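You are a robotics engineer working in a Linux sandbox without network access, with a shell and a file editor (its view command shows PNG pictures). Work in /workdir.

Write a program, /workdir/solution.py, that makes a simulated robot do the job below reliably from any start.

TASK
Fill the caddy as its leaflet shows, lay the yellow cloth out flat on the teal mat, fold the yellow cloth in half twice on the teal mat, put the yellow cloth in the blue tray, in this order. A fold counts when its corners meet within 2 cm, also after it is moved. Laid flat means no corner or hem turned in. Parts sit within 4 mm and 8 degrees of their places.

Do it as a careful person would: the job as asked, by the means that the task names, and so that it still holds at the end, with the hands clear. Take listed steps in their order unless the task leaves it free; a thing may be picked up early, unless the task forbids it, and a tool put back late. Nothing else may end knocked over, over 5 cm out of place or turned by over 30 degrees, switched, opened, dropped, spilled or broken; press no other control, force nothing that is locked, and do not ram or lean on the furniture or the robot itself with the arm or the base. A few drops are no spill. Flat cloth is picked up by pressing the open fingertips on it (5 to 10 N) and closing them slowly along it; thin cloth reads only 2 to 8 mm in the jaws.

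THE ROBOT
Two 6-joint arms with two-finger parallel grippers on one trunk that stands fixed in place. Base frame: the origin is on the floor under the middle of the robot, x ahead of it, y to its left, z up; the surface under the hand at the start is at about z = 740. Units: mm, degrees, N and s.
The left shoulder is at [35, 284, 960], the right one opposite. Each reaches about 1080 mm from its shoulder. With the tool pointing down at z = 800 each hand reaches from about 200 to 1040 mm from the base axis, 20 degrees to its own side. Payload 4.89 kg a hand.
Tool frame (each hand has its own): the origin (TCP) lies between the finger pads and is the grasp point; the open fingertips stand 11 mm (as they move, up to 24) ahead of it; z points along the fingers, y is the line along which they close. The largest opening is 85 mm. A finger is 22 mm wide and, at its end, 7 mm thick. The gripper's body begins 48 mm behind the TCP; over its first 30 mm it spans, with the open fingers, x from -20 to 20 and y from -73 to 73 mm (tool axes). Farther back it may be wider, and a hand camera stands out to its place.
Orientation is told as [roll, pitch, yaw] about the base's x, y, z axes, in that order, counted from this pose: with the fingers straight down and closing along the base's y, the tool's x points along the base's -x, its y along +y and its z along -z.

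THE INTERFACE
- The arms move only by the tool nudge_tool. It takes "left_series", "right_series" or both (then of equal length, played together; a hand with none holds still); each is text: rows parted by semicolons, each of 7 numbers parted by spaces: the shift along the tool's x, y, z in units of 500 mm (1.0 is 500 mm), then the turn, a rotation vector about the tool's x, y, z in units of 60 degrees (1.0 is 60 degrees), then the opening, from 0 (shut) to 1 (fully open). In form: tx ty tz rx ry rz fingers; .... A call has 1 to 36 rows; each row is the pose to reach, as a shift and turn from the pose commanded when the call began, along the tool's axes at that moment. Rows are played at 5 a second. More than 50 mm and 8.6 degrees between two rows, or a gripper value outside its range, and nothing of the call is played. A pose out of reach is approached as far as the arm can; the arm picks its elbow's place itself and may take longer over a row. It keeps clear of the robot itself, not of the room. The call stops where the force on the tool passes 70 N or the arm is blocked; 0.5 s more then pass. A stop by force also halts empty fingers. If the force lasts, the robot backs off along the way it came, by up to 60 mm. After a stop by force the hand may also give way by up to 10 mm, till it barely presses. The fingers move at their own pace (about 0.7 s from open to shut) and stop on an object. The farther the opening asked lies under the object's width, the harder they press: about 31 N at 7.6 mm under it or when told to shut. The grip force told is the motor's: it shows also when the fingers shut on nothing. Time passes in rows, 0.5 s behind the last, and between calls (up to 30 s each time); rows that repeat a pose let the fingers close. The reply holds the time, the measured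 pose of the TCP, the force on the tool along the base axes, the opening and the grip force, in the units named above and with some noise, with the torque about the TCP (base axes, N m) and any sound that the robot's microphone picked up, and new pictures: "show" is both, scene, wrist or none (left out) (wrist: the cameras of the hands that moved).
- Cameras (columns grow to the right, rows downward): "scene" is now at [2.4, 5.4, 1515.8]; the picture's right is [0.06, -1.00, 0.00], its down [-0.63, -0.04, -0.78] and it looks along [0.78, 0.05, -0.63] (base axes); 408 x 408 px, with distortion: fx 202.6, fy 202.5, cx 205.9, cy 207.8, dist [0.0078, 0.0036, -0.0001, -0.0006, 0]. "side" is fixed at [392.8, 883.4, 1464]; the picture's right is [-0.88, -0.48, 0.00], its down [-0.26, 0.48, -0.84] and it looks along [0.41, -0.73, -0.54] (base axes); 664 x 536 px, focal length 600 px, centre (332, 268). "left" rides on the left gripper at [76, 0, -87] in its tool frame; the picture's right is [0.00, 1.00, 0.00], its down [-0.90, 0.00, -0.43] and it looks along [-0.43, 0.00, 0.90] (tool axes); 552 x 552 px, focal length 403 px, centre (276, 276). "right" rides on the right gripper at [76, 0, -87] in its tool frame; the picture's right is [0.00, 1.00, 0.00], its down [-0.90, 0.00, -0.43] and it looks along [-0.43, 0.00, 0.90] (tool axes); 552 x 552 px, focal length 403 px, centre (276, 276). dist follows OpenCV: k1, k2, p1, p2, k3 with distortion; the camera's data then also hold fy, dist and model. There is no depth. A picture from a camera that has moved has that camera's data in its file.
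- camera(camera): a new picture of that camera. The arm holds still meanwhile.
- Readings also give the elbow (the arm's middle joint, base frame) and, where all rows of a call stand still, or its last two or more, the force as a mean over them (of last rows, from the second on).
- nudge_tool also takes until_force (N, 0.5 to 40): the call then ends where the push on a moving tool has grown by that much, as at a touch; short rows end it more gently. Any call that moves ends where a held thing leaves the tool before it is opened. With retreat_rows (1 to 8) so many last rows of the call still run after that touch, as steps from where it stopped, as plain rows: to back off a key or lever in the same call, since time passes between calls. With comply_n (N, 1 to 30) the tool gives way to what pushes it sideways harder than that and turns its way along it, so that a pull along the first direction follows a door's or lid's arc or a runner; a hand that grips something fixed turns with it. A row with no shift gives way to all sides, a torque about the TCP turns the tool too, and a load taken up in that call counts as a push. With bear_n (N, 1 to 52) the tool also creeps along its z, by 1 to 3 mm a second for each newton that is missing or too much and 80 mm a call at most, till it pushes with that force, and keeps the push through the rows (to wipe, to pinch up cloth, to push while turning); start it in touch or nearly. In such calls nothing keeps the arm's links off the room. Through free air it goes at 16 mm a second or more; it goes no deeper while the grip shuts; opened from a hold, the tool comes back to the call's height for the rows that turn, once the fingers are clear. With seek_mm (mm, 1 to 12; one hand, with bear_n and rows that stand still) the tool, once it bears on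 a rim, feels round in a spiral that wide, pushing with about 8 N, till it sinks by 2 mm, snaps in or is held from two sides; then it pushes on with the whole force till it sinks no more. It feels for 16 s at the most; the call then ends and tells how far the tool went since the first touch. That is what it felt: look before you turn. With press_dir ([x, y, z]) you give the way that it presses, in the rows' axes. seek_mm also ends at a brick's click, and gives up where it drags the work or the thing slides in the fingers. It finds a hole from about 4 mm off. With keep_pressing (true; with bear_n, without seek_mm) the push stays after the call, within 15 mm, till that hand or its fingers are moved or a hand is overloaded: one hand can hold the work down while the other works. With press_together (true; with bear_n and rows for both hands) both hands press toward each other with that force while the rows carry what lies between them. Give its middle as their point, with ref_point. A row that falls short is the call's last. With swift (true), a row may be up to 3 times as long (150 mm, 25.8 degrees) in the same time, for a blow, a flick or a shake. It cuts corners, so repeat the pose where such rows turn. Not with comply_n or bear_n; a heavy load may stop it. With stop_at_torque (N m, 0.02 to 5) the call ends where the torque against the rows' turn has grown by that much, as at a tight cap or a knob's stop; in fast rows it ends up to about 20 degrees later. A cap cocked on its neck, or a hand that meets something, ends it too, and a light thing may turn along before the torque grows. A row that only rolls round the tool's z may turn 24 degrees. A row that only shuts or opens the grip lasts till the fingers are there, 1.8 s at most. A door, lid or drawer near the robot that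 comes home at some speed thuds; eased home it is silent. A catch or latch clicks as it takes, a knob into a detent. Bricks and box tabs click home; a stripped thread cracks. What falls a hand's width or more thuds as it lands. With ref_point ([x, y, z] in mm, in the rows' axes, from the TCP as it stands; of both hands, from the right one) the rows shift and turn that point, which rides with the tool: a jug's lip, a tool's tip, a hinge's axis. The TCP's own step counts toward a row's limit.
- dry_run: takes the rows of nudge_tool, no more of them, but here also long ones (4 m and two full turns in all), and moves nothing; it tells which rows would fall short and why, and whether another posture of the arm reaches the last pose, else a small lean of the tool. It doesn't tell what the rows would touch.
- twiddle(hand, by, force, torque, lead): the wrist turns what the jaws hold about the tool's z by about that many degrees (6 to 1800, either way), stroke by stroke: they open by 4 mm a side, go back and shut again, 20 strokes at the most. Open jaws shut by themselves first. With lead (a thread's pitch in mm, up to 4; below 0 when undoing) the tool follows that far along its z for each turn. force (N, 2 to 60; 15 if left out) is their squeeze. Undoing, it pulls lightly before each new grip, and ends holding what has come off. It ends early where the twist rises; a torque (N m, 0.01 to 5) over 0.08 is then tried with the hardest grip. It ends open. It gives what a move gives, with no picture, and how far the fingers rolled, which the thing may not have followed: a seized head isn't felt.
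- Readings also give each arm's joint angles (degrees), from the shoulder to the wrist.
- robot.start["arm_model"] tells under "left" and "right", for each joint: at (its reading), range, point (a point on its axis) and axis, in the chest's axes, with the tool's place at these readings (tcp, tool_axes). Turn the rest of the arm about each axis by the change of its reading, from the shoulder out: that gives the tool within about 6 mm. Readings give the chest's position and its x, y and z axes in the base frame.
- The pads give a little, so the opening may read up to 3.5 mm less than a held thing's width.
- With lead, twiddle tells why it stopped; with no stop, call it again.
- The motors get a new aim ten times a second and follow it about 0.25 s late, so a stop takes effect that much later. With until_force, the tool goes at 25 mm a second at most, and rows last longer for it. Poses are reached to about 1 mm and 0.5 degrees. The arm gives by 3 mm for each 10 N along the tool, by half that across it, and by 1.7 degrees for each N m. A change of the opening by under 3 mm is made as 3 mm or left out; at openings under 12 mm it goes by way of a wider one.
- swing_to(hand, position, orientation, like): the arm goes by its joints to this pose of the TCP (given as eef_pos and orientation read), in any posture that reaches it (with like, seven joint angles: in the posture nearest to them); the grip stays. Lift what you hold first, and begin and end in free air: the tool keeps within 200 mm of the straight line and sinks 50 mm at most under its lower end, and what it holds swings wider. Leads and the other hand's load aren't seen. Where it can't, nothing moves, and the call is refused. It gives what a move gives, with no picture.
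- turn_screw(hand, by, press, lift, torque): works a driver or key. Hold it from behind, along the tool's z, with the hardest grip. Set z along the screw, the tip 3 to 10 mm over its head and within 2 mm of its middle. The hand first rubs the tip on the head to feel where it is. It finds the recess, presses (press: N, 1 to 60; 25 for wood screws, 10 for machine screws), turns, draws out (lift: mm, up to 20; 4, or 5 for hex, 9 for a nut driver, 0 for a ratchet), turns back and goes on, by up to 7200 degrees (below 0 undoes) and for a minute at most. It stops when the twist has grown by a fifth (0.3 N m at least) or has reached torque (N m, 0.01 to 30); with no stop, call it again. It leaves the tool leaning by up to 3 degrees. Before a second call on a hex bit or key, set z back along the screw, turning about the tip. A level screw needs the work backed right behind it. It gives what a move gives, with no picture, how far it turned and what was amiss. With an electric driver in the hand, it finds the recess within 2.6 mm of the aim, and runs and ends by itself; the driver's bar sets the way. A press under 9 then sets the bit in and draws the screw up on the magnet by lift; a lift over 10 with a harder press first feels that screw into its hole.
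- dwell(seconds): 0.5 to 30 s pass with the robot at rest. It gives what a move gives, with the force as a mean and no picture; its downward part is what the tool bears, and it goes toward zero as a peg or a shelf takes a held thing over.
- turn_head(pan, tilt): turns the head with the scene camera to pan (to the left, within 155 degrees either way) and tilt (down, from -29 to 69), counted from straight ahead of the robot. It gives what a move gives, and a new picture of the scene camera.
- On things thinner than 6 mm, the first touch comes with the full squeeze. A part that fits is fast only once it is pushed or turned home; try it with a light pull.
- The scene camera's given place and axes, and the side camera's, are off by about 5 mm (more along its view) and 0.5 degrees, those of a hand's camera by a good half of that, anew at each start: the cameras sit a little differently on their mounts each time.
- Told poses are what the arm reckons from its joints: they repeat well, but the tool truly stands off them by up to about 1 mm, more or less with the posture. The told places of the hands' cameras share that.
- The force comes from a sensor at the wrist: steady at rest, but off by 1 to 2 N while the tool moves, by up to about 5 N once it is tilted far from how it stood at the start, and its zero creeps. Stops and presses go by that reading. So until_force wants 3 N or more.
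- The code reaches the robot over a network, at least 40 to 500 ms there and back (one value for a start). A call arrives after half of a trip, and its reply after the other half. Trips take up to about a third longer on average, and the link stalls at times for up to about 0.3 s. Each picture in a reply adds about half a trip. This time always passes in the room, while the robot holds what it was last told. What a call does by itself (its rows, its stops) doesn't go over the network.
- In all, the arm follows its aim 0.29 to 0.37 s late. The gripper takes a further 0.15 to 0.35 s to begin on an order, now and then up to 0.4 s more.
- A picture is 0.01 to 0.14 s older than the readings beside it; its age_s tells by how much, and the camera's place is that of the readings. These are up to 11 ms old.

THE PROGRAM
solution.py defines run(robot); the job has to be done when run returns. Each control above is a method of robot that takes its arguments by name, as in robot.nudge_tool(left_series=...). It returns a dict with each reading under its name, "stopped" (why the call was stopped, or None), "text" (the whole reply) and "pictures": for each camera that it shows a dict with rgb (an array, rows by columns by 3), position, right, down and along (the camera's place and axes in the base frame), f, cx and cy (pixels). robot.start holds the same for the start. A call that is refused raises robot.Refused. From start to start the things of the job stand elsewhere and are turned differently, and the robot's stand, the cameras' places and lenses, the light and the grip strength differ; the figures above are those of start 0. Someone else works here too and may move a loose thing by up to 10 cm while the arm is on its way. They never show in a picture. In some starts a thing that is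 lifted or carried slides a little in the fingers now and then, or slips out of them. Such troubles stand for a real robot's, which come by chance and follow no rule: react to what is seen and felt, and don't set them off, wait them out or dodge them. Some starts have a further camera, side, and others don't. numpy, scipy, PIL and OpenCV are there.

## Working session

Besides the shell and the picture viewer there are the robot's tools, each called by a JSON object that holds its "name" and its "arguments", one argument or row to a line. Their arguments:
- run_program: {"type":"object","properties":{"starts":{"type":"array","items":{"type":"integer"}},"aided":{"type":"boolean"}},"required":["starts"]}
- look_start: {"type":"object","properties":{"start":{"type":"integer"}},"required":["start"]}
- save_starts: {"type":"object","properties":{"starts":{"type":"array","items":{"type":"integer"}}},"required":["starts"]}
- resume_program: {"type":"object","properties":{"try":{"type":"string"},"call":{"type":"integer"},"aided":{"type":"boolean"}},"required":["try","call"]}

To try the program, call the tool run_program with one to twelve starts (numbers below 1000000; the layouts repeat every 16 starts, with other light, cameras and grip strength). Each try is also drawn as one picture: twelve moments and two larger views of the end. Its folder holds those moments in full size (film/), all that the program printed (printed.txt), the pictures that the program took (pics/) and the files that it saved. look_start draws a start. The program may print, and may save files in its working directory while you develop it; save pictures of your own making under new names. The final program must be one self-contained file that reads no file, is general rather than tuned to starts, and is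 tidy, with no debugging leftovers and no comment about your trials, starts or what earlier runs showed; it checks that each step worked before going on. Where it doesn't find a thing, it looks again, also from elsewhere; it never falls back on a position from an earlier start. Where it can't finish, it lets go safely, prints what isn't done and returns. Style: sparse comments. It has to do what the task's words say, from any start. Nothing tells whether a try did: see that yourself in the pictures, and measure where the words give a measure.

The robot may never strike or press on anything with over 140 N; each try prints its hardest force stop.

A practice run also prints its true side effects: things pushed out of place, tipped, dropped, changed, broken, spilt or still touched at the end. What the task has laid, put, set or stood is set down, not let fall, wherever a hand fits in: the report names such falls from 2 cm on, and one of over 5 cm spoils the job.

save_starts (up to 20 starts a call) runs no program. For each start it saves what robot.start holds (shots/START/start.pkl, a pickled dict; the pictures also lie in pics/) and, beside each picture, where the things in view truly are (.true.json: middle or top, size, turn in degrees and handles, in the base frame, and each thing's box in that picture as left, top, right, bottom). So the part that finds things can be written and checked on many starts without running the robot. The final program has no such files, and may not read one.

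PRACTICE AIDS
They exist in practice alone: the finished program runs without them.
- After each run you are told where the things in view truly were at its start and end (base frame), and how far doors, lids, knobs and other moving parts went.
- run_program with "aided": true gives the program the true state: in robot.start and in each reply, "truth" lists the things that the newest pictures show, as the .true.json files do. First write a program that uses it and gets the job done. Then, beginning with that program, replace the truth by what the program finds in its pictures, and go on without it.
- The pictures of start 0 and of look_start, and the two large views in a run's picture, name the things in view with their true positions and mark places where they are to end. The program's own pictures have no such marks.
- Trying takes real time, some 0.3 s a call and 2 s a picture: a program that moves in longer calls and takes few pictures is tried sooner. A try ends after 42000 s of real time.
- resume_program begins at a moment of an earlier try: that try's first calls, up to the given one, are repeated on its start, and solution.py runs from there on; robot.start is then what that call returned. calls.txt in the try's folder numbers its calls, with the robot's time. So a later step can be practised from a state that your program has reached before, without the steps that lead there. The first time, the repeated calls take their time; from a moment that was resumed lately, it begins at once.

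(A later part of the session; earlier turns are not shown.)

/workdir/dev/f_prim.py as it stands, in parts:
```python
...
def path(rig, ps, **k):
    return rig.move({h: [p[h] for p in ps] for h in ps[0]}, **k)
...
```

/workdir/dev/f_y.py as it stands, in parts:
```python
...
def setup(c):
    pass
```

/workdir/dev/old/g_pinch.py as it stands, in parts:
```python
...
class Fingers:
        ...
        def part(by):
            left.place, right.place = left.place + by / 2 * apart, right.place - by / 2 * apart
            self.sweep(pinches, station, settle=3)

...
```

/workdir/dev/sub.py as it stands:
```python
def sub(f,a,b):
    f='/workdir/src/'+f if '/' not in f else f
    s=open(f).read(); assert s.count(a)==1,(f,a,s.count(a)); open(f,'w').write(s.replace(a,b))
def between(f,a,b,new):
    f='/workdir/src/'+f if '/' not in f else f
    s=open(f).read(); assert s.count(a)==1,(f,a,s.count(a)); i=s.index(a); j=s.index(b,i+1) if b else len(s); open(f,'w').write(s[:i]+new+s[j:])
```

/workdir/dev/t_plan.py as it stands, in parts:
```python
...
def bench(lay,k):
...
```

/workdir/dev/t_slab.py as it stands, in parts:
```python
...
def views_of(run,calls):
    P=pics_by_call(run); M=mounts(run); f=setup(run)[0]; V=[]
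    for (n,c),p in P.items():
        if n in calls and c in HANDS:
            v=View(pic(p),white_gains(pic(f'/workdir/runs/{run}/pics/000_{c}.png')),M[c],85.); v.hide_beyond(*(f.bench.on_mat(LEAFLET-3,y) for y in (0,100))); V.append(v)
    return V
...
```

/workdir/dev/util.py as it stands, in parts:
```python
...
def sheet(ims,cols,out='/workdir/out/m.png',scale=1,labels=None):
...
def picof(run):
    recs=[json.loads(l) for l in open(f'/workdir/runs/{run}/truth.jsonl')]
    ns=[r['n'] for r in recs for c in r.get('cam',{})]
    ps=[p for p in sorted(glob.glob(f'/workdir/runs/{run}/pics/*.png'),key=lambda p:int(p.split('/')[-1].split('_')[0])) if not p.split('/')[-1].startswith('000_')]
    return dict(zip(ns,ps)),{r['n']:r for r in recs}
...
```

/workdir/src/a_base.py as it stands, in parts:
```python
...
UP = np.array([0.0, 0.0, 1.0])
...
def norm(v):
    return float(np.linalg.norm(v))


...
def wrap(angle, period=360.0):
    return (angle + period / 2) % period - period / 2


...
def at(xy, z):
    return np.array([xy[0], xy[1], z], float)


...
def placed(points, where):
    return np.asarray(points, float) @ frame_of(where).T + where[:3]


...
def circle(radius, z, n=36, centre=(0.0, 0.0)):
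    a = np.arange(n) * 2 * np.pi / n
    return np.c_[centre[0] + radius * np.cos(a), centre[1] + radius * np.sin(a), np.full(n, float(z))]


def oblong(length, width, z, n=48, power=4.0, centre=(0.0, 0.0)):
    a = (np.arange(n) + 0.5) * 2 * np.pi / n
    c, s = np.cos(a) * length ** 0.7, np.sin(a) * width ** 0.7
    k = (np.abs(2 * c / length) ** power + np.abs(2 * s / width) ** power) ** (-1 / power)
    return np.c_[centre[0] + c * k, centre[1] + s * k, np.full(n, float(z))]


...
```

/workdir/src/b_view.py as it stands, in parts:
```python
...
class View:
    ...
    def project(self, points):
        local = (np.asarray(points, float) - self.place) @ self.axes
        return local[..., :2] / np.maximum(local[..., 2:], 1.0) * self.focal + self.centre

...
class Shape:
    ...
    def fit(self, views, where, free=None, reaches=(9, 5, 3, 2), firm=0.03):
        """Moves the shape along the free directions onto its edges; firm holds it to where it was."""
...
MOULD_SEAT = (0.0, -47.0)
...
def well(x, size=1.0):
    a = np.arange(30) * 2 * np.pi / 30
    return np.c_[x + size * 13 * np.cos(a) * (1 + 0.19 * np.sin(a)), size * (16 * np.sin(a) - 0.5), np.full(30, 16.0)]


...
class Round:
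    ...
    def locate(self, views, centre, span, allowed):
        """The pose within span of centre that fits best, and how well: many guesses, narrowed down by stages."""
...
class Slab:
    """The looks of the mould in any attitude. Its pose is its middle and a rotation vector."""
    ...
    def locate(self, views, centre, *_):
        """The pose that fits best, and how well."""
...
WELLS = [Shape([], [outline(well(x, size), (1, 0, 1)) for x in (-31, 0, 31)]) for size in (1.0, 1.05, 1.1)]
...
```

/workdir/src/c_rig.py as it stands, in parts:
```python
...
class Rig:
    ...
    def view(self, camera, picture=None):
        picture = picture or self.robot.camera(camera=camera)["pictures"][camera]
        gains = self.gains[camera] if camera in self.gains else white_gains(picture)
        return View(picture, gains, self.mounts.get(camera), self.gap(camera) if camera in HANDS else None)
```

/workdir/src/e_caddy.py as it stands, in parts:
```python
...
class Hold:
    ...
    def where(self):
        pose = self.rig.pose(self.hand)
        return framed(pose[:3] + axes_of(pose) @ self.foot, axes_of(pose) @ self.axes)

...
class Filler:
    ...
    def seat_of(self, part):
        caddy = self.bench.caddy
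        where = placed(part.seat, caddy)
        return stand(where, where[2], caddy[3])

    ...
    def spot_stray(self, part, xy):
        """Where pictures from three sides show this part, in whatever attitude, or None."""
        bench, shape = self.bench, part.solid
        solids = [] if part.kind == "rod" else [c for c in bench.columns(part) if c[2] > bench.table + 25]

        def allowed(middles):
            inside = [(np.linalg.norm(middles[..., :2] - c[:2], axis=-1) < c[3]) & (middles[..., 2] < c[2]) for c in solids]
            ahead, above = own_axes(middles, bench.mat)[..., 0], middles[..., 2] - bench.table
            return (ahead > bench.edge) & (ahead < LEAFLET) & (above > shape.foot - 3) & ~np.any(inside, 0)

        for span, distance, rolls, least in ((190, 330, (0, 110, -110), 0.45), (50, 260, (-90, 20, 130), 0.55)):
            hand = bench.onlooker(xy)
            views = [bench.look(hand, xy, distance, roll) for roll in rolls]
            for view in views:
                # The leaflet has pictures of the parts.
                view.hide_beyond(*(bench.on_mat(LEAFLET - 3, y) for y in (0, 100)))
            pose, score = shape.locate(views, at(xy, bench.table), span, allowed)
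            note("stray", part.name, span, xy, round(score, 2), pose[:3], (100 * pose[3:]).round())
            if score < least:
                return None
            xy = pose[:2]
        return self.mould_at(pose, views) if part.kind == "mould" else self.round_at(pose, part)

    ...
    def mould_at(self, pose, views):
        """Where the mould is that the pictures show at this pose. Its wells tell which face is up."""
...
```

```bash
cd /workdir; sed -n 1,22p runs/079_start8/log.txt | cut -c1-170 | tail -18; grep -n "^class Round" src/b_view.py; sed -n '/^class Round/,/^MAT_SIDE/p' src/b_view.py; sed -n '/^def by_wells/,$p' src/b_view.py; cat dev/t_slab3.py; cat dev/util.py
```

```text
[33 72s 46r] lifted 46.1 18.7 None | 
[34 76s 50r] DROPPED purple mould 9 14 | 
[34 76s 50r] LOST [890.6 387.2 796.4 25.5 -0.3 0.3] | 
[45 96s 61r] truth [887.0, 384.0, 764.0], 6) off 5.2 tilt 0 | 
[45 96s 61r] stray purple mould 190 [890.6 387.2] 0.46 [884.3 382.6 768.2] [-1469 -1306 2462] | 
[51 106s 68r] truth [887.0, 384.0, 764.0], 6) off 3.8 tilt 0 | 
[51 106s 68r] stray purple mould 50 [884.3 382.6] 0.5 [885.9 382.7 767.3] [594 -245 2767] | 
[60 125s 79r] truth [887.0, 384.0, 764.0], 6) off 3.6 tilt 0 | 
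[60 125s 79r] stray purple mould 190 [890.6 387.2] 0.47 [885.5 382.6 767 ] [-343 -549 2692] | 
[66 136s 86r] truth [887.0, 384.0, 764.0], 6) off 3.5 tilt 0 | 
[66 136s 86r] stray purple mould 50 [885.5 382.6] 0.5 [885.8 382.9 767.1] [508 -297 2795] | 
[75 157s 98r] truth [887.0, 384.0, 764.0], 6) off 8.6 tilt 0 | 
[75 157s 98r] stray purple mould 190 [909.4 470.2] 0.43 [887.8 385.9 772.3] [1258 -7 3049] | 
[84 176s 109r] truth [887.0, 384.0, 764.0], 6) off 6.9 tilt 0 | 
[84 176s 109r] stray purple mould 190 [909.9 270.2] 0.54 [883.1 379.5 767.5] [-128 -1679 1901] | 
[90 187s 116r] truth [887.0, 384.0, 764.0], 6) off 3.3 tilt 0 | 
[90 187s 116r] stray purple mould 50 [883.1 379.5] 0.5 [885.8 382.6 766.7] [586 -274 2761] | 
[92 193s 120r] GIVEN UP purple mould search cut short: purple mould [887.0, 384.0, 764.0], 6, 26.0) | 
283:class Round:
class Round:
    """The looks of a round part in any attitude. Its poses are rows of its middle and its axis."""

    def __init__(self, kind, colour):
        self.length, self.foot, self.top = ROUND[kind]
        self.colours = ["pink"] if colour == "pink" else ["white"] + ["pale"] * (3 if kind == "cup" else 1)
        self.random = np.random.default_rng(0)
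        # share of the length, share of the radius, angle from the side that faces the camera
        wall = itertools.product((0.07, 0.3, 0.5, 0.66, 0.8, 0.93), [1.0], (-0.8, 0.0, 0.8))
        faces = itertools.product((0.0, 1.0), (0.45, 0.87), (0.0, 2.1, 4.2))
        self.spots = np.float32([s for s in (*wall, *faces) if kind != "pot" or not 0.1 < s[0] < 0.6]).T
        self.black = ((self.spots[:2] > 0.72).all(0) & (kind == "pot")).astype(int)

    def paints(self, view):
        return np.float32([sum(map(view.colour, self.colours)) / len(self.colours), view.colour("black") * self.black.any()])

    def picture(self, view, poses):
        """The pixels of each pose's outline and spots, and how much of the surface in sight each spot stands for."""
        middle, axis = (np.float32(v @ view.axes)[:, None] for v in (poses[:, :3] - view.place, poses[:, 3:]))
        rise = -(middle * axis).sum(2)
        out = -middle - rise[..., None] * axis
        far = np.linalg.norm(out, axis=2) + 1e-3
        frame = np.concatenate([middle, axis, out / far[..., None], np.cross(axis, out) / far[..., None]], 1)

        def pixels(share, across, angle):
            radius = across * (self.foot + share * (self.top - self.foot))
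            own = np.broadcast_arrays(1, (share - 0.5) * self.length, radius * np.cos(angle), radius * np.sin(angle))
            points = np.float32(np.stack(own, -1)) @ frame
            return points[..., :2] / np.maximum(points[..., 2:], 1) * np.float32(view.focal) + np.float32(view.centre)

        level = rise / self.length + 0.5
        side = np.arccos(np.clip((self.foot + level * (self.top - self.foot)) / far, -1, 1))
        u, side = np.broadcast_arrays(np.arange(0, 1, 0.1, np.float32), side)
        over, under = (2 * u * (np.pi * np.float32(beyond) - side) for beyond in (level > 1, level < 0))
        rim = pixels(np.hstack([u, 1 + 0 * u, 1 - u, 0 * u]), 1, np.hstack([side, side + over, -side, -side - under]))
        share, across, angle = self.spots
        areas = np.where(across == 1, (np.cos(angle) - np.cos(side[:, :1])) * far, (4 * share - 2) * (level - share) * self.top)
        return rim, pixels(*self.spots), np.maximum(areas, 0)

    def match(self, views, poses, slack):
        """How well each pose fits the pictures, from 0 to 1, with edges up to slack pixels astray."""
        total = weight = 0.0
        for view in views:
            rim, spots, areas = self.picture(view, poses)
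            steps = np.roll(rim, -1, 1) - rim
            slants = np.rint(np.arctan2(steps[..., 1], steps[..., 0]) * 12 / np.pi).astype(int) % 12
            (on_rim, seen), (on_spots, shown) = view.cells(rim + steps / 2), view.cells(spots)
            lengths, areas = np.hypot(steps[..., 0], steps[..., 1]), areas * shown
            close = np.maximum(1 - view.edge_distances[(slants, *on_rim)] / slack, 0)
            paint = (self.paints(view)[(self.black, *on_spots)] * areas).sum(1) / (areas.sum(1) + 1)
            total = total + (close * seen * lengths).sum(1) * (0.2 + 0.8 * ramp(paint, 0.3, 0.85))
            weight = weight + ((0.8 * seen + 0.2) * lengths).sum(1)
        return total / weight

    def locate(self, views, centre, span, allowed):
        """The pose within span of centre that fits best, and how well: many guesses, narrowed down by stages."""
        random = self.random
        middles = centre + random.uniform((-span, -span, self.foot), (span, span, 85), (400000, 3))
        votes = 0
        for view in views:
            cells, seen = view.cells(view.project(middles))
            radius = self.top * view.focal[0] / np.linalg.norm(middles - view.place, axis=1)
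            paint = cv2.dilate(self.paints(view).max(0), np.ones((int(self.top),) * 2))
            votes = votes + seen * np.where((paint[cells] > 0.55) & (view.edge_distances.min(0)[cells] < 1.2 * radius), 1, -0.2)
        middles = np.vstack([centre, middles[votes > 1.5][allowed(middles[votes > 1.5])]])
        axes = random.normal(size=(150000, 3))
        poses = np.c_[random.choice(middles, len(axes)), axes / np.linalg.norm(axes, axis=1, keepdims=True)]
        scores = np.concatenate([self.match(views, some, 14) for some in np.split(poses, 30)])
        for spread, count in zip(np.geomspace(4, 0.25, 26), np.geomspace(1200, 10, 26)):
            poses = poses[np.argsort(-scores)[:int(count)], None]
            # Each pose is tried as it is, end for end, and at twelve poses nearby.
            jitter = random.normal(0, spread, (len(poses), 14, 7)) * (np.arange(14) > 1)[:, None]
            axes = poses[..., 3:] * np.where(np.arange(14) == 1, -1, 1)[:, None] + jitter[..., :3] * 1.5 / self.length
            axes /= np.linalg.norm(axes, axis=2, keepdims=True)
            middles = poses[..., :3] + 0.7 * jitter[..., 3:6] + jitter[..., 6:] * axes * self.length / self.top / 5
            tries = np.dstack([middles, axes])
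            scores = self.match(views, tries.reshape(-1, 6), 3 + 2.5 * spread).reshape(-1, 14) * allowed(middles)
            poses, scores = tries[np.arange(len(tries)), scores.argmax(1)], scores.max(1)
        return poses[scores.argmax()], scores.max()


class Slab:
    """The looks of the mould in any attitude. Its pose is its middle and a rotation vector."""

    RIMS = np.vstack([oblong(102.3, 47.3, z, power=3.3) for z in (-7.2, 7.2)])
    WAYS = circle(1, 0, 24)[:, :2]

    def extents(self, view):
        """How far the largest purple patch reaches each way, and whether that end of it is in sight."""
        red, green, blue = cv2.split(view.smooth)
        mask = np.uint8((red + blue > 2.3 * green + 6) * (red > 0.9 * green) * (blue > 0.85 * red) * view.clear)
        for operation, size in ((cv2.MORPH_CLOSE, 5), (cv2.MORPH_OPEN, 15)):
            mask = cv2.morphologyEx(mask, operation, cv2.getStructuringElement(cv2.MORPH_ELLIPSE, (size, size)))
        contours = cv2.findContours(mask, cv2.RETR_EXTERNAL, cv2.CHAIN_APPROX_NONE)[0]
        patch = max(contours, key=cv2.contourArea, default=np.zeros((1, 1, 2), np.int32))
        along = patch[:, 0] @ self.WAYS.T
        return along.max(0), view.cells(patch[along.argmax(0), 0] + 5 * self.WAYS)[1] * (cv2.contourArea(patch) > 700)

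    def locate(self, views, centre, *_):
        """The pose that fits best, and how well."""
        extents, seen = np.hstack([self.extents(view) for view in views])

        def errors(pose):
            rims = Rotation.from_rotvec(pose[3:], degrees=True).apply(self.RIMS) + pose[:3]
            own = np.hstack([(view.project(rims) @ self.WAYS.T).max(0) for view in views])
            return np.r_[(own - extents) * seen, np.maximum(centre[2] + 1 - rims[:, 2], 0)]

        turns = Rotation.from_euler("xz", list(itertools.product((0, 60, -60), (0, 60, 120))), degrees=True)
        fits = [least_squares(errors, np.r_[centre + 25 * UP, start], loss="soft_l1") for start in turns.as_rotvec(degrees=True)]
        best = min((least_squares(errors, fit.x, loss="cauchy") for fit in fits), key=lambda fit: fit.cost)
        return best.x, float(np.mean(seen * (np.abs(best.fun[:len(seen)]) < 2.5)))


MAT = Shape([("teal", 1.0, sheet_of(360, 360, 0)), ("teal", 1.0, rectangle(366, 366, 0, 30)),
             ("teal", -1.0, rectangle(396, 396, 0, 30))],
            [outline(rectangle(MAT_SIDE, MAT_SIDE, MAT_HEIGHT, 40, 0.02), (1, 0.3, 0.3))], period=90, cell=5.0)
TRAY = Shape([("blue", 1.0, sheet_of(200, 200, TRAY_RIM)), ("blue", 1.0, rectangle(208, 208, TRAY_RIM, 20)),
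              ("blue", -1.0, rectangle(244, 244, TRAY_RIM, 20))],
             [outline(rectangle(TRAY_SIDE, TRAY_SIDE, TRAY_RIM - 1, 20, 0.1), (1, 0.3, -0.8),
                      rectangle(TRAY_SIDE - 2, TRAY_SIDE - 2, 1, 20, 0.1))], period=90, cell=4.0)
CADDY = Shape([("grey", 1.0, rectangle(218, 158, CADDY_FLOOR, 20)), ("grey", 1.0, sheet_of(200, 20, CADDY_FLOOR)),
               ("grey", -1.0, rectangle(250, 190, CADDY_FLOOR, 20)), ("pink", 1.0, ring_points("pink")),
               ("white", 0.5, ring_points("white")), ("purple", 1.0, oblong(109, 53, 14, centre=MOULD_SEAT))],
              [outline(circle(r, z, 36 if r > 10 else 16, (side * x, y)), change) for side in (-1, 1)
               for x, y, inner, outer, z in RINGS.values() for r, change in ((inner, LIGHTER), (outer, DARKER))],
              period=360, cell=2.5)
BLOCK = Shape([("wood", 1.0, sheet_of(92, 42, 35)), ("wood", -0.7, rectangle(116, 66, 35, 14))],
              [outline(rectangle(100, 50, 35, 20, 0.06), (0, 0.5, 1), rectangle(100, 50, 0, 20, 0.06))], period=180)
MOULD = Shape([("purple", 1.0, sheet_of(90, 36, 16)), ("purple", -0.7, oblong(116, 61, 16))],
              [outline(oblong(100.5, 45.2, 16, 72), (-1, 1, -0.2), oblong(102, 47, 1, 72))], period=180)
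WELLS = [Shape([], [outline(well(x, size), (1, 0, 1)) for x in (-31, 0, 31)]) for size in (1.0, 1.05, 1.1)]


def by_wells(view, where):
    """How well the mould's shell-shaped wells fit the picture about here, and where and which way round they put it."""
    found = []
    for shape, way, along in itertools.product(WELLS, (0, 180), (0, -5, 5)):
        start = where + way * YAW + np.r_[along * toward(where[3]), 0, 0, 0, 0]
        fitted = shape.fit([view], start, [X, Y, YAW], (5, 3, 2), firm=0.3)
        weights, seen, offset = shape.measure(view, fitted, 3)[3:]
        astray = offset * norm(view.place - where[:3]) / view.focal[0]
        found.append(((weights * np.exp(-(astray / 0.6) ** 2)).sum() / max(seen.sum(), 1), fitted))
    return max(found, key=lambda pair: pair[0])


def held_shape(kind, gap):
    """A part as the hand's camera sees it from the part's -x side."""
    if kind == "mould":
        rim = outline(oblong(101.7, 45.2, 15, 240), ANY, oblong(103.4, 47, 0, 240))
        edges = [outline(well(x) - 0.5 * UP, (1, 0, 1)) for x in (-31, 0, 31)] + [facing(rim, a, 12) for a in (0, 180)]
    elif kind == "pot":
        edges = [outline(circle(15.1, 41, 40), DARKER), facing(outline(circle(21, 29.5, 60), LIGHTER), 180, 60),
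                 facing(outline(circle(20, 0, 90), DARKER), 180, 50)]
    elif kind == "cup":
        squeezed = np.array([1.0, 1 - 0.015 * max(55 - gap, 0), 1.0])
        edges = [facing(outline(circle(26.3, 62, 90) * squeezed, LIGHTER), 180, 36),
                 facing(outline(circle(21.7, 0, 120) * squeezed, DARKER), 180, 44)]
    else:
        side = np.outer(np.arange(0, 30, 3), UP)
        edges = [facing(outline(circle(4.3, 0, 48), DARKER), 180, 50),
                 outline(side[::-1] + (0, 4.5, 0), DARKER)[1:-1], outline(side - (0, 4.5, 0), DARKER)[1:-1]]
    return Shape([], edges)


def ring_shape(kind):
    """The side of a ring that a part above it leaves in sight."""
    _, _, inner, outer, top = RINGS[kind]
    within, top = (180 if kind == "rod" else 70), top - CADDY_FLOOR
    return Shape([], [facing(outline(circle(inner, top, 72), LIGHTER), 180, within),
                      facing(outline(circle(outer, top, 72), DARKER), 180, within)])
def by_wells(view, where):
    """How well the mould's shell-shaped wells fit the picture about here, and where and which way round they put it."""
    found = []
    for shape, way, along in itertools.product(WELLS, (0, 180), (0, -5, 5)):
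        start = where + way * YAW + np.r_[along * toward(where[3]), 0, 0, 0, 0]
        fitted = shape.fit([view], start, [X, Y, YAW], (5, 3, 2), firm=0.3)
        weights, seen, offset = shape.measure(view, fitted, 3)[3:]
        astray = offset * norm(view.place - where[:3]) / view.focal[0]
        found.append(((weights * np.exp(-(astray / 0.6) ** 2)).sum() / max(seen.sum(), 1), fitted))
    return max(found, key=lambda pair: pair[0])


def held_shape(kind, gap):
    """A part as the hand's camera sees it from the part's -x side."""
    if kind == "mould":
        rim = outline(oblong(101.7, 45.2, 15, 240), ANY, oblong(103.4, 47, 0, 240))
        edges = [outline(well(x) - 0.5 * UP, (1, 0, 1)) for x in (-31, 0, 31)] + [facing(rim, a, 12) for a in (0, 180)]
    elif kind == "pot":
        edges = [outline(circle(15.1, 41, 40), DARKER), facing(outline(circle(21, 29.5, 60), LIGHTER), 180, 60),
                 facing(outline(circle(20, 0, 90), DARKER), 180, 50)]
    elif kind == "cup":
        squeezed = np.array([1.0, 1 - 0.015 * max(55 - gap, 0), 1.0])
        edges = [facing(outline(circle(26.3, 62, 90) * squeezed, LIGHTER), 180, 36),
                 facing(outline(circle(21.7, 0, 120) * squeezed, DARKER), 180, 44)]
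    else:
        side = np.outer(np.arange(0, 30, 3), UP)
        edges = [facing(outline(circle(4.3, 0, 48), DARKER), 180, 50),
                 outline(side[::-1] + (0, 4.5, 0), DARKER)[1:-1], outline(side - (0, 4.5, 0), DARKER)[1:-1]]
    return Shape([], edges)


def ring_shape(kind):
    """The side of a ring that a part above it leaves in sight."""
    _, _, inner, outer, top = RINGS[kind]
    within, top = (180 if kind == "rod" else 70), top - CADDY_FLOOR
    return Shape([], [facing(outline(circle(inner, top, 72), LIGHTER), 180, within),
                      facing(outline(circle(outer, top, 72), DARKER), 180, within)])
from t_slab import *
D=[]
for s in range(78,102):
    run=f"{'068' if s<90 else '073'}_start{s}"
    l=next(l for l in open(f'/workdir/runs/{run}/log.txt') if 'bring purple' in l); w=np.array([float(x) for x in re.findall(r'-?[\d.]+',l.split('[')[2])])
    n=int(open(f'/workdir/runs/{run}/log.txt').readline().split()[0][1:])
    D+=[(v,w,*Slab().extents(v)) for v in views_of(run,range(n-10,n)) if Slab().extents(v)[1].mean()>.7]
def err(x):
    R=np.vstack([oblong(x[0],x[1],z,power=x[4]) for z in x[2:4]])
    return np.hstack([((v.project(placed(R,w))@Slab.WAYS.T).max(0)-e)*s for v,w,e,s in D])
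r=least_squares(err,[101.5,46.2,.3,15.7,4],loss='cauchy'); print(r.x,np.percentile(r.fun,[5,25,50,75,95]))
import inspect
src=open('/workdir/src/b_view.py').read(); src=src[src.index('class Slab'):src.index('MAT = Shape')]
for cond in ('(np.minimum(red, blue) > 1.06 * green + 3)','(np.minimum(red, blue) > 1.12 * green + 1)','((red + blue) / 2 > 1.15 * green + 3) * (red > 0.95 * green)','((red + blue) / 2 > 1.15 * green + 2) * (red > 0.85 * green)','((red + blue) / 2 > 1.1 * green + 4) * (red > 0.8 * green)'):
    ns=dict(N); exec(src.replace('(np.minimum(red, blue) > 1.06 * green + 8)',cond),ns); S=ns['Slab']()
    D=[(v,w,*S.extents(v)) for v,w,_,_ in D]
    r=least_squares(err,[101.5,46.2,.3,15.7,4],loss='cauchy'); print(cond,r.x,np.percentile(r.fun,[.5,5,25,50,75,95,99.5]))
import json,glob,numpy as np,cv2
from PIL import Image
def pic(path):
    d=json.load(open(path[:-4]+'.json')); d={k:(np.array(v,float) if isinstance(v,list) else v) for k,v in d.items()}
    d['rgb']=np.array(Image.open(path).convert('RGB')); return d
def truth(s):
    T={}
    for f in glob.glob(f'/workdir/shots/{s}/pics/*.true.json'):
        for t in json.load(open(f))['things']: T[t['name']]=t
    return T
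def sheet(ims,cols,out='/workdir/out/m.png',scale=1,labels=None):
    ims=[np.array(Image.open(i).convert('RGB')) if isinstance(i,str) else i for i in ims]
    ims=[np.dstack([i]*3) if i.ndim==2 else i for i in ims]
    ims=[cv2.resize(np.ascontiguousarray(i).astype(np.uint8),None,fx=scale,fy=scale,interpolation=cv2.INTER_AREA if scale<1 else cv2.INTER_CUBIC) for i in ims]
    h=max(i.shape[0] for i in ims);w=max(i.shape[1] for i in ims)
    S=np.zeros((h*((len(ims)-1)//cols+1),w*cols,3),np.uint8)
    for k,i in enumerate(ims):
        if labels: cv2.putText(i,str(labels[k]),(4,16),0,.5,(255,0,0),2)
        S[k//cols*h:k//cols*h+i.shape[0],k%cols*w:k%cols*w+i.shape[1]]=i
    Image.fromarray(S).save(out)
def load():
    ns={}
    for f in sorted(glob.glob('/workdir/src/[a-z]_*.py')): exec(compile(open(f).read(),f,'exec'),ns)
    return ns
def draw(view,pts,im=None,col=(0,255,0),k=1):
    if im is None: im=cv2.resize(view.rgb.clip(0,255).astype(np.uint8),None,fx=k,fy=k,interpolation=cv2.INTER_CUBIC)
    for u,v in view.project(pts):
        if abs(u)<1e4 and abs(v)<1e4: cv2.circle(im,(int(((u+.5)*k-.5)*16),int(((v+.5)*k-.5)*16)),16,col,-1,cv2.LINE_AA,4)
    return im
def picof(run):
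    recs=[json.loads(l) for l in open(f'/workdir/runs/{run}/truth.jsonl')]
    ns=[r['n'] for r in recs for c in r.get('cam',{})]
    ps=[p for p in sorted(glob.glob(f'/workdir/runs/{run}/pics/*.png'),key=lambda p:int(p.split('/')[-1].split('_')[0])) if not p.split('/')[-1].startswith('000_')]
    return dict(zip(ns,ps)),{r['n']:r for r in recs}
def pics_by_call(run):
    recs=[json.loads(l) for l in open(f'/workdir/runs/{run}/truth.jsonl')]
    order=[(r['n'],c) for r in recs for c in r.get('cam',{})]
    ps=[p for p in sorted(glob.glob(f'/workdir/runs/{run}/pics/*.png'),key=lambda p:int(p.split('/')[-1].split('_')[0])) if not p.split('/')[-1].startswith('000_')]
    return dict(zip(order,ps))
```

```bash
cd /workdir/dev; cat t_slab.py | head -40; grep -n "def spot_on_caddy" -A22 old/src_075/e_caddy.py; grep -n "def find(self, part)" -A22 old/src_075/e_caddy.py; cat > t_slab4.py <<'E'
from t_slab import *
run='079_start8'
V=views_of(run,range(40,52)); ims=[]
for v in V:
    red, green, blue = cv2.split(v.smooth)
    mask = np.uint8((red + blue > 2.3 * green + 6) * (red > 0.9 * green) * (blue > 0.85 * red) * v.clear)
    for operation, size in ((cv2.MORPH_CLOSE, 5), (cv2.MORPH_OPEN, 15)):
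        mask = cv2.morphologyEx(mask, operation, cv2.getStructuringElement(cv2.MORPH_ELLIPSE, (size, size)))
    im=v.rgb.clip(0,255).astype(np.uint8).copy(); c=cv2.findContours(mask,0,1)[0]
    for k in c:
        for p in k[::3,0]: im[p[1],p[0]]=(0,255,0)
    u=v.project([887,384,764]).astype(int); ims.append(np.pad(im,((100,100),(100,100),(0,0)))[u[1]:u[1]+200,u[0]:u[0]+200])
sheet(ims,3,scale=2)
E
python3 t_slab4.py
```

```text
from t_lie import *
def mounts(run):
    l=open(f'/workdir/runs/{run}/log.txt').readline()
    nums=[np.array([float(x) for x in re.findall(r'-?[\d.]+',g)]) for g in re.findall(r'\[([^\]r]*)\]',l)]
    return dict(left=nums[0],right=nums[1])
def views_of(run,calls):
    P=pics_by_call(run); M=mounts(run); f=setup(run)[0]; V=[]
    for (n,c),p in P.items():
        if n in calls and c in HANDS:
            v=View(pic(p),white_gains(pic(f'/workdir/runs/{run}/pics/000_{c}.png')),M[c],85.); v.hide_beyond(*(f.bench.on_mat(LEAFLET-3,y) for y in (0,100))); V.append(v)
    return V
if __name__=='__main__':
    run='073_start90'; print([k for k in pics_by_call(run)][:70])
    ims=[]
    for calls in (range(54,61),range(159,166),range(13,22)):
        V=[v for v in views_of(run,calls) if Slab().extents(v)[1].any()][:3]; t=time.time()
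        p,s=Slab().locate(V,at(aim(V[0],740),740)); R=Rotation.from_rotvec(p[3:],degrees=True)
        print(len(V),p[:3],R.as_euler('xyz',degrees=True),round(s,2),round(time.time()-t,1))
        for v in (V*3)[:3]:
            im=draw(v,R.apply(Slab.RIMS)+p[:3],k=2); c=(v.project(p[:3])*2).astype(int).clip(150,954); ims.append(im[c[1]-150:c[1]+150,c[0]-150:c[0]+150])
    sheet(ims,3)
238:    def spot_on_caddy(self, part):
239-        """Where the mould has come down on the caddy, perhaps aslant on a ring, or None."""
240-        bench, shape = self.bench, part.shape
241-        bench.park("right")
242-        views = [bench.look("left", part.where[:2], 270, roll) for roll in (0, -100)]
243-        best = (0.6, None)
244-        for rise in (CADDY_FLOOR, 18, 24, 44):
245-            for where, score in shape.candidates(views, at(part.where, bench.table + rise), 110, count=2):
246-                if score > part.likeness:
247-                    where = shape.fit(views, where, shape.free + [Z, TILT_X, TILT_Y], (12, 7, 4, 2), firm=0.3)
248-                    best = max(best, (min(shape.support(view, where)[0] for view in views), where), key=lambda pair: pair[0])
249-        note("astray", best)
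250-        return part.way_round(views[0], best[1]) if best[1] is not None and best[1][2] > bench.table + CADDY_FLOOR / 2 else None
251-
252-    def spot_rods(self, view, xy, span):
253-        """Finds the block and which rod stands in which of its holes."""
254-        bench = self.bench
255-        block = bench.spot(BLOCK, view, xy, span, 0.7)
256-        if block is None:
257-            return None
258-        bench.block = block
259-        holes = [stand(placed([x, 0, 0], block), bench.table + 5) for x in (-28, 28)]
260-        waiting = [part for part in bench.parts if part.kind == "rod" and not part.seated]
273:    def find(self, part):
274-        """Looks for a loose part, which may have fallen over."""
275-        bench, last, where = self.bench, part.where, None
276-        if part.kind == "rod":
277-            self.find_block()
278-            where, part.where = part.where, last
279-        elif part.kind == "mould" and last is not None and (np.abs(own_axes(last, bench.caddy)) < (170, 140)).all():
280-            where = self.spot_on_caddy(part)
281-
282-        def finder(view, xy):
283-            plain = part.kind == "mould" or last is None and part.kind != "rod"
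284-            standing = self.spot(part, [view], xy, 220) if plain else None
285-            part.stray = standing is None and part.kind != "mould"
286-            return self.spot_stray(part, xy) if part.stray else standing
287-
288-        part.stray = part.kind == "mould"
289-        first = part.body().mean(0) if last is not None else bench.block if part.kind == "rod" else bench.mat
290-        part.where = bench.search(part.name, finder, first[:2]) if where is None else where
291-        note("found", part.name, part.stray, part.where)
292-
293-    def refresh(self, view, xy):
294-        """Takes note of loose parts that this picture shows somewhere else."""
295-        for part in self.bench.loose():
```

View /workdir/out/m.png

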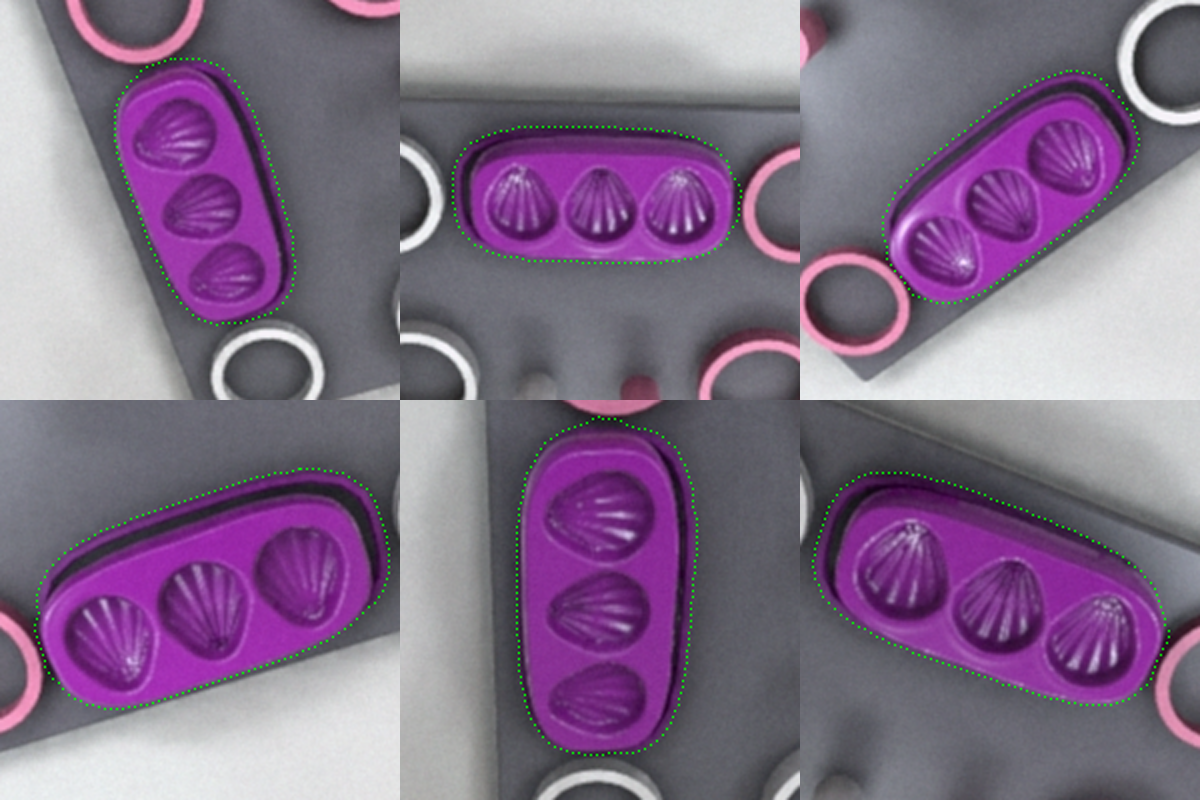

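```bash
cd /workdir/dev; sed -n '/    def fit(self/,/    def calibrate/p' ../src/b_view.py; cat > t_slab5.py <<'E'
from t_slab import *
import ast
def cases():
    for run in sorted(x.split('/')[-1] for x in glob.glob('/workdir/runs/07[789]_start*')+glob.glob('/workdir/runs/08*_start*')):
        if not os.path.exists(f'/workdir/runs/{run}/log.txt'): continue
        R=picof(run)[1]; last=None
        for l in open(f'/workdir/runs/{run}/log.txt'):
            if 'stray purple mould 50' in l:
                n=int(l.split()[0][1:]); t=next((t for t in R[n].get('truth',[]) if 'mould' in t['name']),None)
                if t and t['centre'][2]>753 and (t['centre']!=last or '079' in run) and t['tilt']<45: yield run,n,t
                last=t and t['centre']
import os
for run,n,t in cases():
    V=views_of(run,range(n-5,n+1))[-3:]; f=setup(run)[0]
    p,s=Slab().locate(V,at(t['centre'],f.bench.table)); w=f.mould_at(p,V)
    w2=WELLS[1].fit(V,w,np.eye(6),(4,3,2),firm=0.3)
    print(run[2:],n,t['centre'][2],t['tilt'],round(s,2),(p[:3]-t['centre']).round(1),'|',(placed(8*UP,w)-t['centre']).round(1),round(norm(w[4:])),round(wrap(w[3]-t['yaw'])),'|',(placed(8*UP,w2)-t['centre']).round(1),round(norm(w2[4:])),round(wrap(w2[3]-t['yaw'])))
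E
python3 t_slab5.py 2>&1 | grep -v "^mould" | tail -40
```

```text
    def fit(self, views, where, free=None, reaches=(9, 5, 3, 2), firm=0.03):
        """Moves the shape along the free directions onto its edges; firm holds it to where it was."""
        free = np.array(self.free if free is None else free)
        step = np.zeros(len(free))
        for reach in reaches:
            measured = [self.measure(view, where + step @ free, reach) for view in views]

            def errors(x):
                e = np.concatenate([self.errors(v, where + x @ free, m) for v, m in zip(views, measured)]) * 4 / reach
                return np.r_[np.sign(e) * np.sqrt(np.log1p(e * e)) * reach / 4, firm * x]

            step = least_squares(errors, step, ftol=1e-4).x
        return where + step @ free

    def calibrate(self, views, where, height_doubt):
7_start5 386 770.0 2 0.74 [-0.4  0.8  3. ] | [-0.2 -0.7  0.7] 4 0 | [-0.4 -0.4  0.2] 6 0
7_start5 410 765.0 0 0.53 [-1.5  0.4  5.6] | [-0.2  0.7  0.9] 7 0 | [-1.  -0.1 -0.3] 4 0
7_start9 272 802.0 17 0.81 [-0.4  1.1  0.5] | [-0.5  0.4  0.2] 17 0 | [-0.7  0.3 -0.8] 19 -1
7_start9 417 769.0 0 0.76 [0.3 1.1 0.9] | [-0.1  0.3 -1.3] 4 0 | [-0.4  0.8 -1.5] 5 0
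7_start9 441 765.0 5 0.62 [-2.4  0.8  6.1] | [-1.  -0.1 -0.1] 3 1 | [-1.5 -0.1 -1.7] 7 0
8_start0 127 759.0 31 0.85 [ 0.1 -0.3  0.7] | [ 0.2  0.5 -0.8] 31 0 | [ 0.3 -0.1 -0.7] 36 0
8_start0 255 772.0 0 0.86 [0.5 0.4 0.1] | [ 0.1  0.2 -1. ] 1 0 | [ 0.2  0.6 -1.6] 4 0
8_start0 279 767.0 7 0.62 [-0.7  1.2  3.5] | [ 0.5 -0.3 -0.9] 7 0 | [ 0.4 -0.1 -1.9] 9 0
8_start12 309 769.0 24 0.94 [-0.3 -0.1  0.1] | [-1.1  0.9 -0.8] 23 -1 | [-1.5  0.6 -0.4] 29 0
8_start12 332 768.0 22 0.88 [ 0.3 -0.3  0.6] | [-0.3  0.4 -0.4] 21 0 | [-0.9  0.4  0.2] 28 0
8_start12 351 768.0 20 0.79 [-0.4 -0.3 -0.2] | [-1.   0.2 -1.1] 20 0 | [-1.6  0.1 -0.7] 26 0
8_start12 370 768.0 16 0.78 [ 0.2 -0.   0.8] | [-0.8  0.4 -0.6] 16 -1 | [-1.1  0.1 -0.5] 21 -1
8_start12 389 768.0 18 0.79 [-0.1 -0.8 -0.3] | [-0.9 -0.3 -1.1] 17 -1 | [-1.2 -0.5 -0.9] 23 -1
8_start12 408 771.0 4 0.76 [0.6 0.4 0.3] | [ 0.1  0.2 -1.1] 5 0 | [-0.4  0.2 -1.4] 9 0
8_start12 432 771.0 3 0.92 [1.  0.2 0.3] | [ 0.2  0.8 -0.9] 5 0 | [-0.3  0.9 -1.3] 9 0
8_start2 363 765.0 0 0.6 [0.7 1.1 2.1] | [-0.6  0.6  0.6] 1 0 | [-0.5  0.6  0.1] 1 0
8_start7 308 777.0 38 0.99 [0.2 1.7 1. ] | [ 0.9  0.9 -0.1] 38 -6 | [ 0.9  0.9 -0.1] 39 -7
8_start7 333 772.0 0 0.75 [0.1 0.7 2. ] | [0.8 0.7 0.2] 1 0 | [ 0.6  0.8 -0.4] 4 0
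9_start1 79 760.0 0 0.43 [-3.7 -2.2  5. ] | [0.9 2.4 3.5] 25 1 | [ 0.7  0.9 -1. ] 7 0
9_start1 94 760.0 0 0.44 [-4.5  2.1  6.2] | [ 1.3 -2.3  3.3] 27 -1 | [ 0.6 -0.8  0.6] 8 0
9_start1 110 760.0 0 0.46 [-3.6 -2.3  5.7] | [-1.2  2.   4. ] 25 3 | [0.5 2.  1.6] 13 1
9_start1 126 760.0 0 0.46 [-4.2  2.2  6.5] | [ 0.9 -1.1  5.7] 22 0 | [ 0.9 -0.9  1. ] 8 0
9_start14 53 765.0 9 0.72 [-0.5 -0.2  1.7] | [ 0.7 -0.1 -0.1] 6 -1 | [0.4 0.5 0. ] 12 -1
9_start8 51 764.0 6 0.49 [-1.1 -1.3  3. ] | [-0.2  0.6 -3.4] 0 0 | [ 0.6 -0.7 -1.5] 8 1
9_start8 66 764.0 6 0.47 [-1.3 -1.2  2.9] | [ 1.2  0.7 -3.4] 0 0 | [ 0.7 -0.5 -1.8] 8 1
9_start8 90 764.0 6 0.49 [-1.4 -1.4  2.4] | [ 1.2  0.7 -3.4] 0 0 | [ 0.6 -0.5 -1.8] 8 1
```

```bash
cd /workdir/dev; python3 - <<'E'
from sub import *
between('b_view.py','''    def locate(self, views, centre, *_):''','''        turns = Rotation.from_euler("xz"''','''    def locate(self, views, centre, caddy):
        """The pose that fits best, and how well."""

        def beyond(points):
            return np.hstack([(view.project(points) @ self.WAYS.T).max(0) for view in views]) - extents

        def errors(pose):
            rims = Rotation.from_rotvec(pose[3:], degrees=True).apply(self.RIMS) + pose[:3]
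            return np.r_[np.maximum(beyond(rims), least) * seen, np.maximum(centre[2] + 1 - rims[:, 2], 0)]

        extents, seen = np.hstack([self.extents(view) for view in views])
        # Its seat is purple too: where the patch ends at the seat's rim, the mould may end sooner.
        least = np.where(np.abs(beyond(placed(self.SEAT, caddy))) < 2.5, 0, -np.inf)
''')
sub('b_view.py','''    WAYS = circle(1, 0, 24)[:, :2]
''','''    SEAT = np.vstack([oblong(111.5, 56, z, power=3.3, centre=MOULD_SEAT) for z in (10, 16)])
    WAYS = circle(1, 0, 24)[:, :2]
''')
sub('e_caddy.py','''            pose, score = shape.locate(views, at(xy, bench.table), span, allowed)
''','''            bounds = (bench.caddy,) if part.kind == "mould" else (span, allowed)
            pose, score = shape.locate(views, at(xy, bench.table), *bounds)
''')
E
grep -n "^MOULD_SEAT\|CADDY_FLOOR =\|CADDY_FLOOR," ../src/b_view.py | head -3; cat > t_slab6.py <<'E'
from t_slab import *
run='079_start1'; f=setup(run)[0]; D=[(v,*Slab().extents(v)) for v in views_of(run,range(66,127))]; D=[d for d in D if d[2].mean()>.8]
c=f.bench.caddy; seat=f.seat_of(f.bench.parts[0])
def err(x):
    R=np.vstack([placed(oblong(x[0],x[1],z,power=x[4],centre=MOULD_SEAT),c) for z in x[2:4]]+[placed(Slab.RIMS+9*UP,seat)])
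    return np.hstack([((v.project(R)@Slab.WAYS.T).max(0)-e)*s for v,e,s in D])
r=least_squares(err,[111.5,56,10,16,3.3],loss='cauchy'); print(len(D),r.x,np.percentile(r.fun,[1,5,25,50,75,95,99]))
E
python3 t_slab6.py; sed -i 's/f.bench.table)); w=/f.bench.table),f.bench.caddy); w=/' t_slab5.py;  python3 t_slab5.py 2>&1 | grep -v "^mould" | tail -40 | cut -d'|' -f1,2
```

```text
249:MAT_SIDE, MAT_HEIGHT, TRAY_SIDE, TRAY_FLOOR, TRAY_RIM, CADDY_FLOOR = 380.0, 2.0, 220.0, 4.0, 22.0, 12.0
254:MOULD_SEAT = (0.0, -47.0)
408:CADDY = Shape([("grey", 1.0, rectangle(218, 158, CADDY_FLOOR, 20)), ("grey", 1.0, sheet_of(200, 20, CADDY_FLOOR)),
28 [113.8  57.8  12.2  18.5   3.1] [-4.3 -2.1 -0.5 -0.1  0.4  1.   1.3]
7_start5 386 770.0 2 0.75 [-0.8  0.8  2.7] | [-0.1 -0.7  0.7] 4 0 
7_start5 410 765.0 0 0.65 [-1.3  0.5  5.3] | [-0.2  0.8  0.9] 7 0 
7_start9 272 802.0 17 0.81 [-0.4  1.1  0.5] | [-0.5  0.4  0.2] 17 0 
7_start9 417 769.0 0 0.76 [0.3 1.1 0.9] | [-0.1  0.3 -1.3] 4 0 
7_start9 441 765.0 5 0.72 [-2.2  0.5  3.5] | [-1.2 -0.1 -0.2] 4 0 
8_start0 127 759.0 31 0.85 [ 0.1 -0.3  0.7] | [ 0.2  0.5 -0.8] 31 0 
8_start0 255 772.0 0 0.86 [0.5 0.4 0. ] | [ 0.1  0.2 -1. ] 0 0 
8_start0 279 767.0 7 0.81 [-0.3 -1.5 -0.6] | [ 0.4 -0.3 -0.9] 8 0 
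8_start12 309 769.0 24 0.94 [-0.3 -0.1  0.1] | [-1.1  0.9 -0.8] 23 -1 
8_start12 332 768.0 22 0.88 [ 0.3 -0.3  0.6] | [-0.3  0.4 -0.4] 21 0 
8_start12 351 768.0 20 0.79 [-0.4 -0.3 -0.2] | [-1.   0.2 -1.1] 20 0 
8_start12 370 768.0 16 0.78 [ 0.2 -0.   0.8] | [-0.8  0.4 -0.6] 16 -1 
8_start12 389 768.0 18 0.79 [-0.1 -0.8 -0.3] | [-0.8 -0.3 -1.2] 17 -1 
8_start12 408 771.0 4 0.75 [0.7 0.4 0.4] | [ 0.1  0.2 -1.1] 5 0 
8_start12 432 771.0 3 0.92 [1.  0.2 0.3] | [ 0.2  0.8 -0.9] 5 0 
8_start2 363 765.0 0 0.68 [0.9 0.9 1.9] | [-0.6  0.7  0.6] 1 0 
8_start7 308 777.0 38 0.99 [0.2 1.7 1. ] | [ 0.9  0.9 -0.1] 38 -6 
8_start7 333 772.0 0 0.75 [0.1 0.7 2. ] | [0.8 0.7 0.2] 1 0 
9_start1 79 760.0 0 0.99 [-1.1  1.1  5.9] | [ 1.3 -2.3  2.8] 28 0 
9_start1 94 760.0 0 0.97 [-1.1  0.9  5.6] | [ 1.3 -2.3  3. ] 27 -1 
9_start1 110 760.0 0 0.97 [-1.3  1.3  6.3] | [ 1.4 -2.6  2.9] 29 0 
9_start1 126 760.0 0 0.96 [-1.5  1.1  6.4] | [ 1.4 -2.6  2.6] 28 0 
9_start14 53 765.0 9 0.72 [-0.4 -0.2  1.7] | [ 0.7 -0.1 -0.1] 6 -1 
9_start8 51 764.0 6 0.97 [-1.7 -3.1 -4.3] | [ 0.8 -0.9 -3.4] 0 1 
9_start8 66 764.0 6 0.94 [-2.6 -2.1 -4.1] | [ 1.5 -2.1 -2.3] 15 1 
9_start8 90 764.0 6 0.94 [-2.6 -2.2 -5.3] | [ 1.5 -2.8 -4.6] 15 1 
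```

```bash
cd /workdir/dev; python3 - <<'E'
from sub import *
sub('b_view.py','oblong(111.5, 56, z, power=3.3, centre=MOULD_SEAT) for z in (10, 16)','oblong(113.8, 57.8, z, power=3.1, centre=MOULD_SEAT) for z in (12.2, 18.5)')
E
python3 t_slab5.py 2>&1 | grep -v "^mould" | tail -40 | cut -d'|' -f1,2
```

```text
7_start5 386 770.0 2 0.75 [-0.8  0.8  2.7] | [-0.1 -0.7  0.7] 4 0 
7_start5 410 765.0 0 0.64 [-1.3  0.6  5.3] | [-0.3  0.7  0.9] 7 0 
7_start9 272 802.0 17 0.81 [-0.4  1.1  0.5] | [-0.5  0.4  0.2] 17 0 
7_start9 417 769.0 0 0.76 [0.3 1.1 0.9] | [-0.1  0.3 -1.3] 4 0 
7_start9 441 765.0 5 0.75 [-3.  -1.   3.9] | [-1.2 -0.1 -0.2] 4 0 
8_start0 127 759.0 31 0.85 [ 0.1 -0.3  0.7] | [ 0.2  0.5 -0.8] 31 0 
8_start0 255 772.0 0 0.86 [0.5 0.4 0. ] | [ 0.1  0.2 -1. ] 0 0 
8_start0 279 767.0 7 0.78 [-0.3 -1.5 -0.6] | [ 0.4 -0.3 -0.9] 8 0 
8_start12 309 769.0 24 0.94 [-0.3 -0.1  0.1] | [-1.1  0.9 -0.8] 23 -1 
8_start12 332 768.0 22 0.88 [ 0.4 -0.3  0.6] | [-0.5  0.6 -0.3] 22 0 
8_start12 351 768.0 20 0.79 [-0.4 -0.3 -0.2] | [-1.   0.2 -1.1] 20 0 
8_start12 370 768.0 16 0.78 [ 0.2 -0.   0.8] | [-0.8  0.4 -0.6] 16 -1 
8_start12 389 768.0 18 0.79 [ 1.3 -0.2  0.7] | [-0.8 -0.4 -1.2] 17 -1 
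8_start12 408 771.0 4 0.75 [0.7 0.4 0.4] | [ 0.1  0.2 -1.1] 5 0 
8_start12 432 771.0 3 0.92 [1.  0.2 0.3] | [ 0.2  0.8 -0.9] 5 0 
8_start2 363 765.0 0 0.72 [0.9 0.5 1.4] | [-0.6  0.7  0.5] 0 0 
8_start7 308 777.0 38 0.99 [0.2 1.7 1. ] | [ 0.9  0.9 -0.1] 38 -6 
8_start7 333 772.0 0 0.75 [0.1 0.7 2. ] | [0.8 0.7 0.2] 1 0 
9_start1 79 760.0 0 1.0 [-3.2  2.4  4.3] | [ 1.  -1.8  2.7] 29 1 
9_start1 94 760.0 0 0.99 [-3.   2.   4.9] | [ 1.3 -2.5  2.9] 29 -1 
9_start1 110 760.0 0 1.0 [-3.2  3.1  4.4] | [ 1.3 -2.6  2.9] 29 0 
9_start1 126 760.0 0 0.99 [-1.1 -3.7  4.9] | [ 0.8 -1.   3.9] 53 -177 
9_start14 53 765.0 9 0.72 [-0.3 -0.2  1.7] | [ 0.7 -0.1 -0.1] 6 -1 
9_start8 51 764.0 6 0.99 [-1.1 -0.7  2. ] | [ 0.8 -0.9 -3.4] 0 1 
9_start8 66 764.0 6 0.99 [-0.3 -1.3  0.3] | [ 1.9 -3.   1.6] 34 1 
9_start8 90 764.0 6 0.99 [-0.9 -0.5  1.9] | [ 0.7 -0.6 -3.4] 0 1 
```

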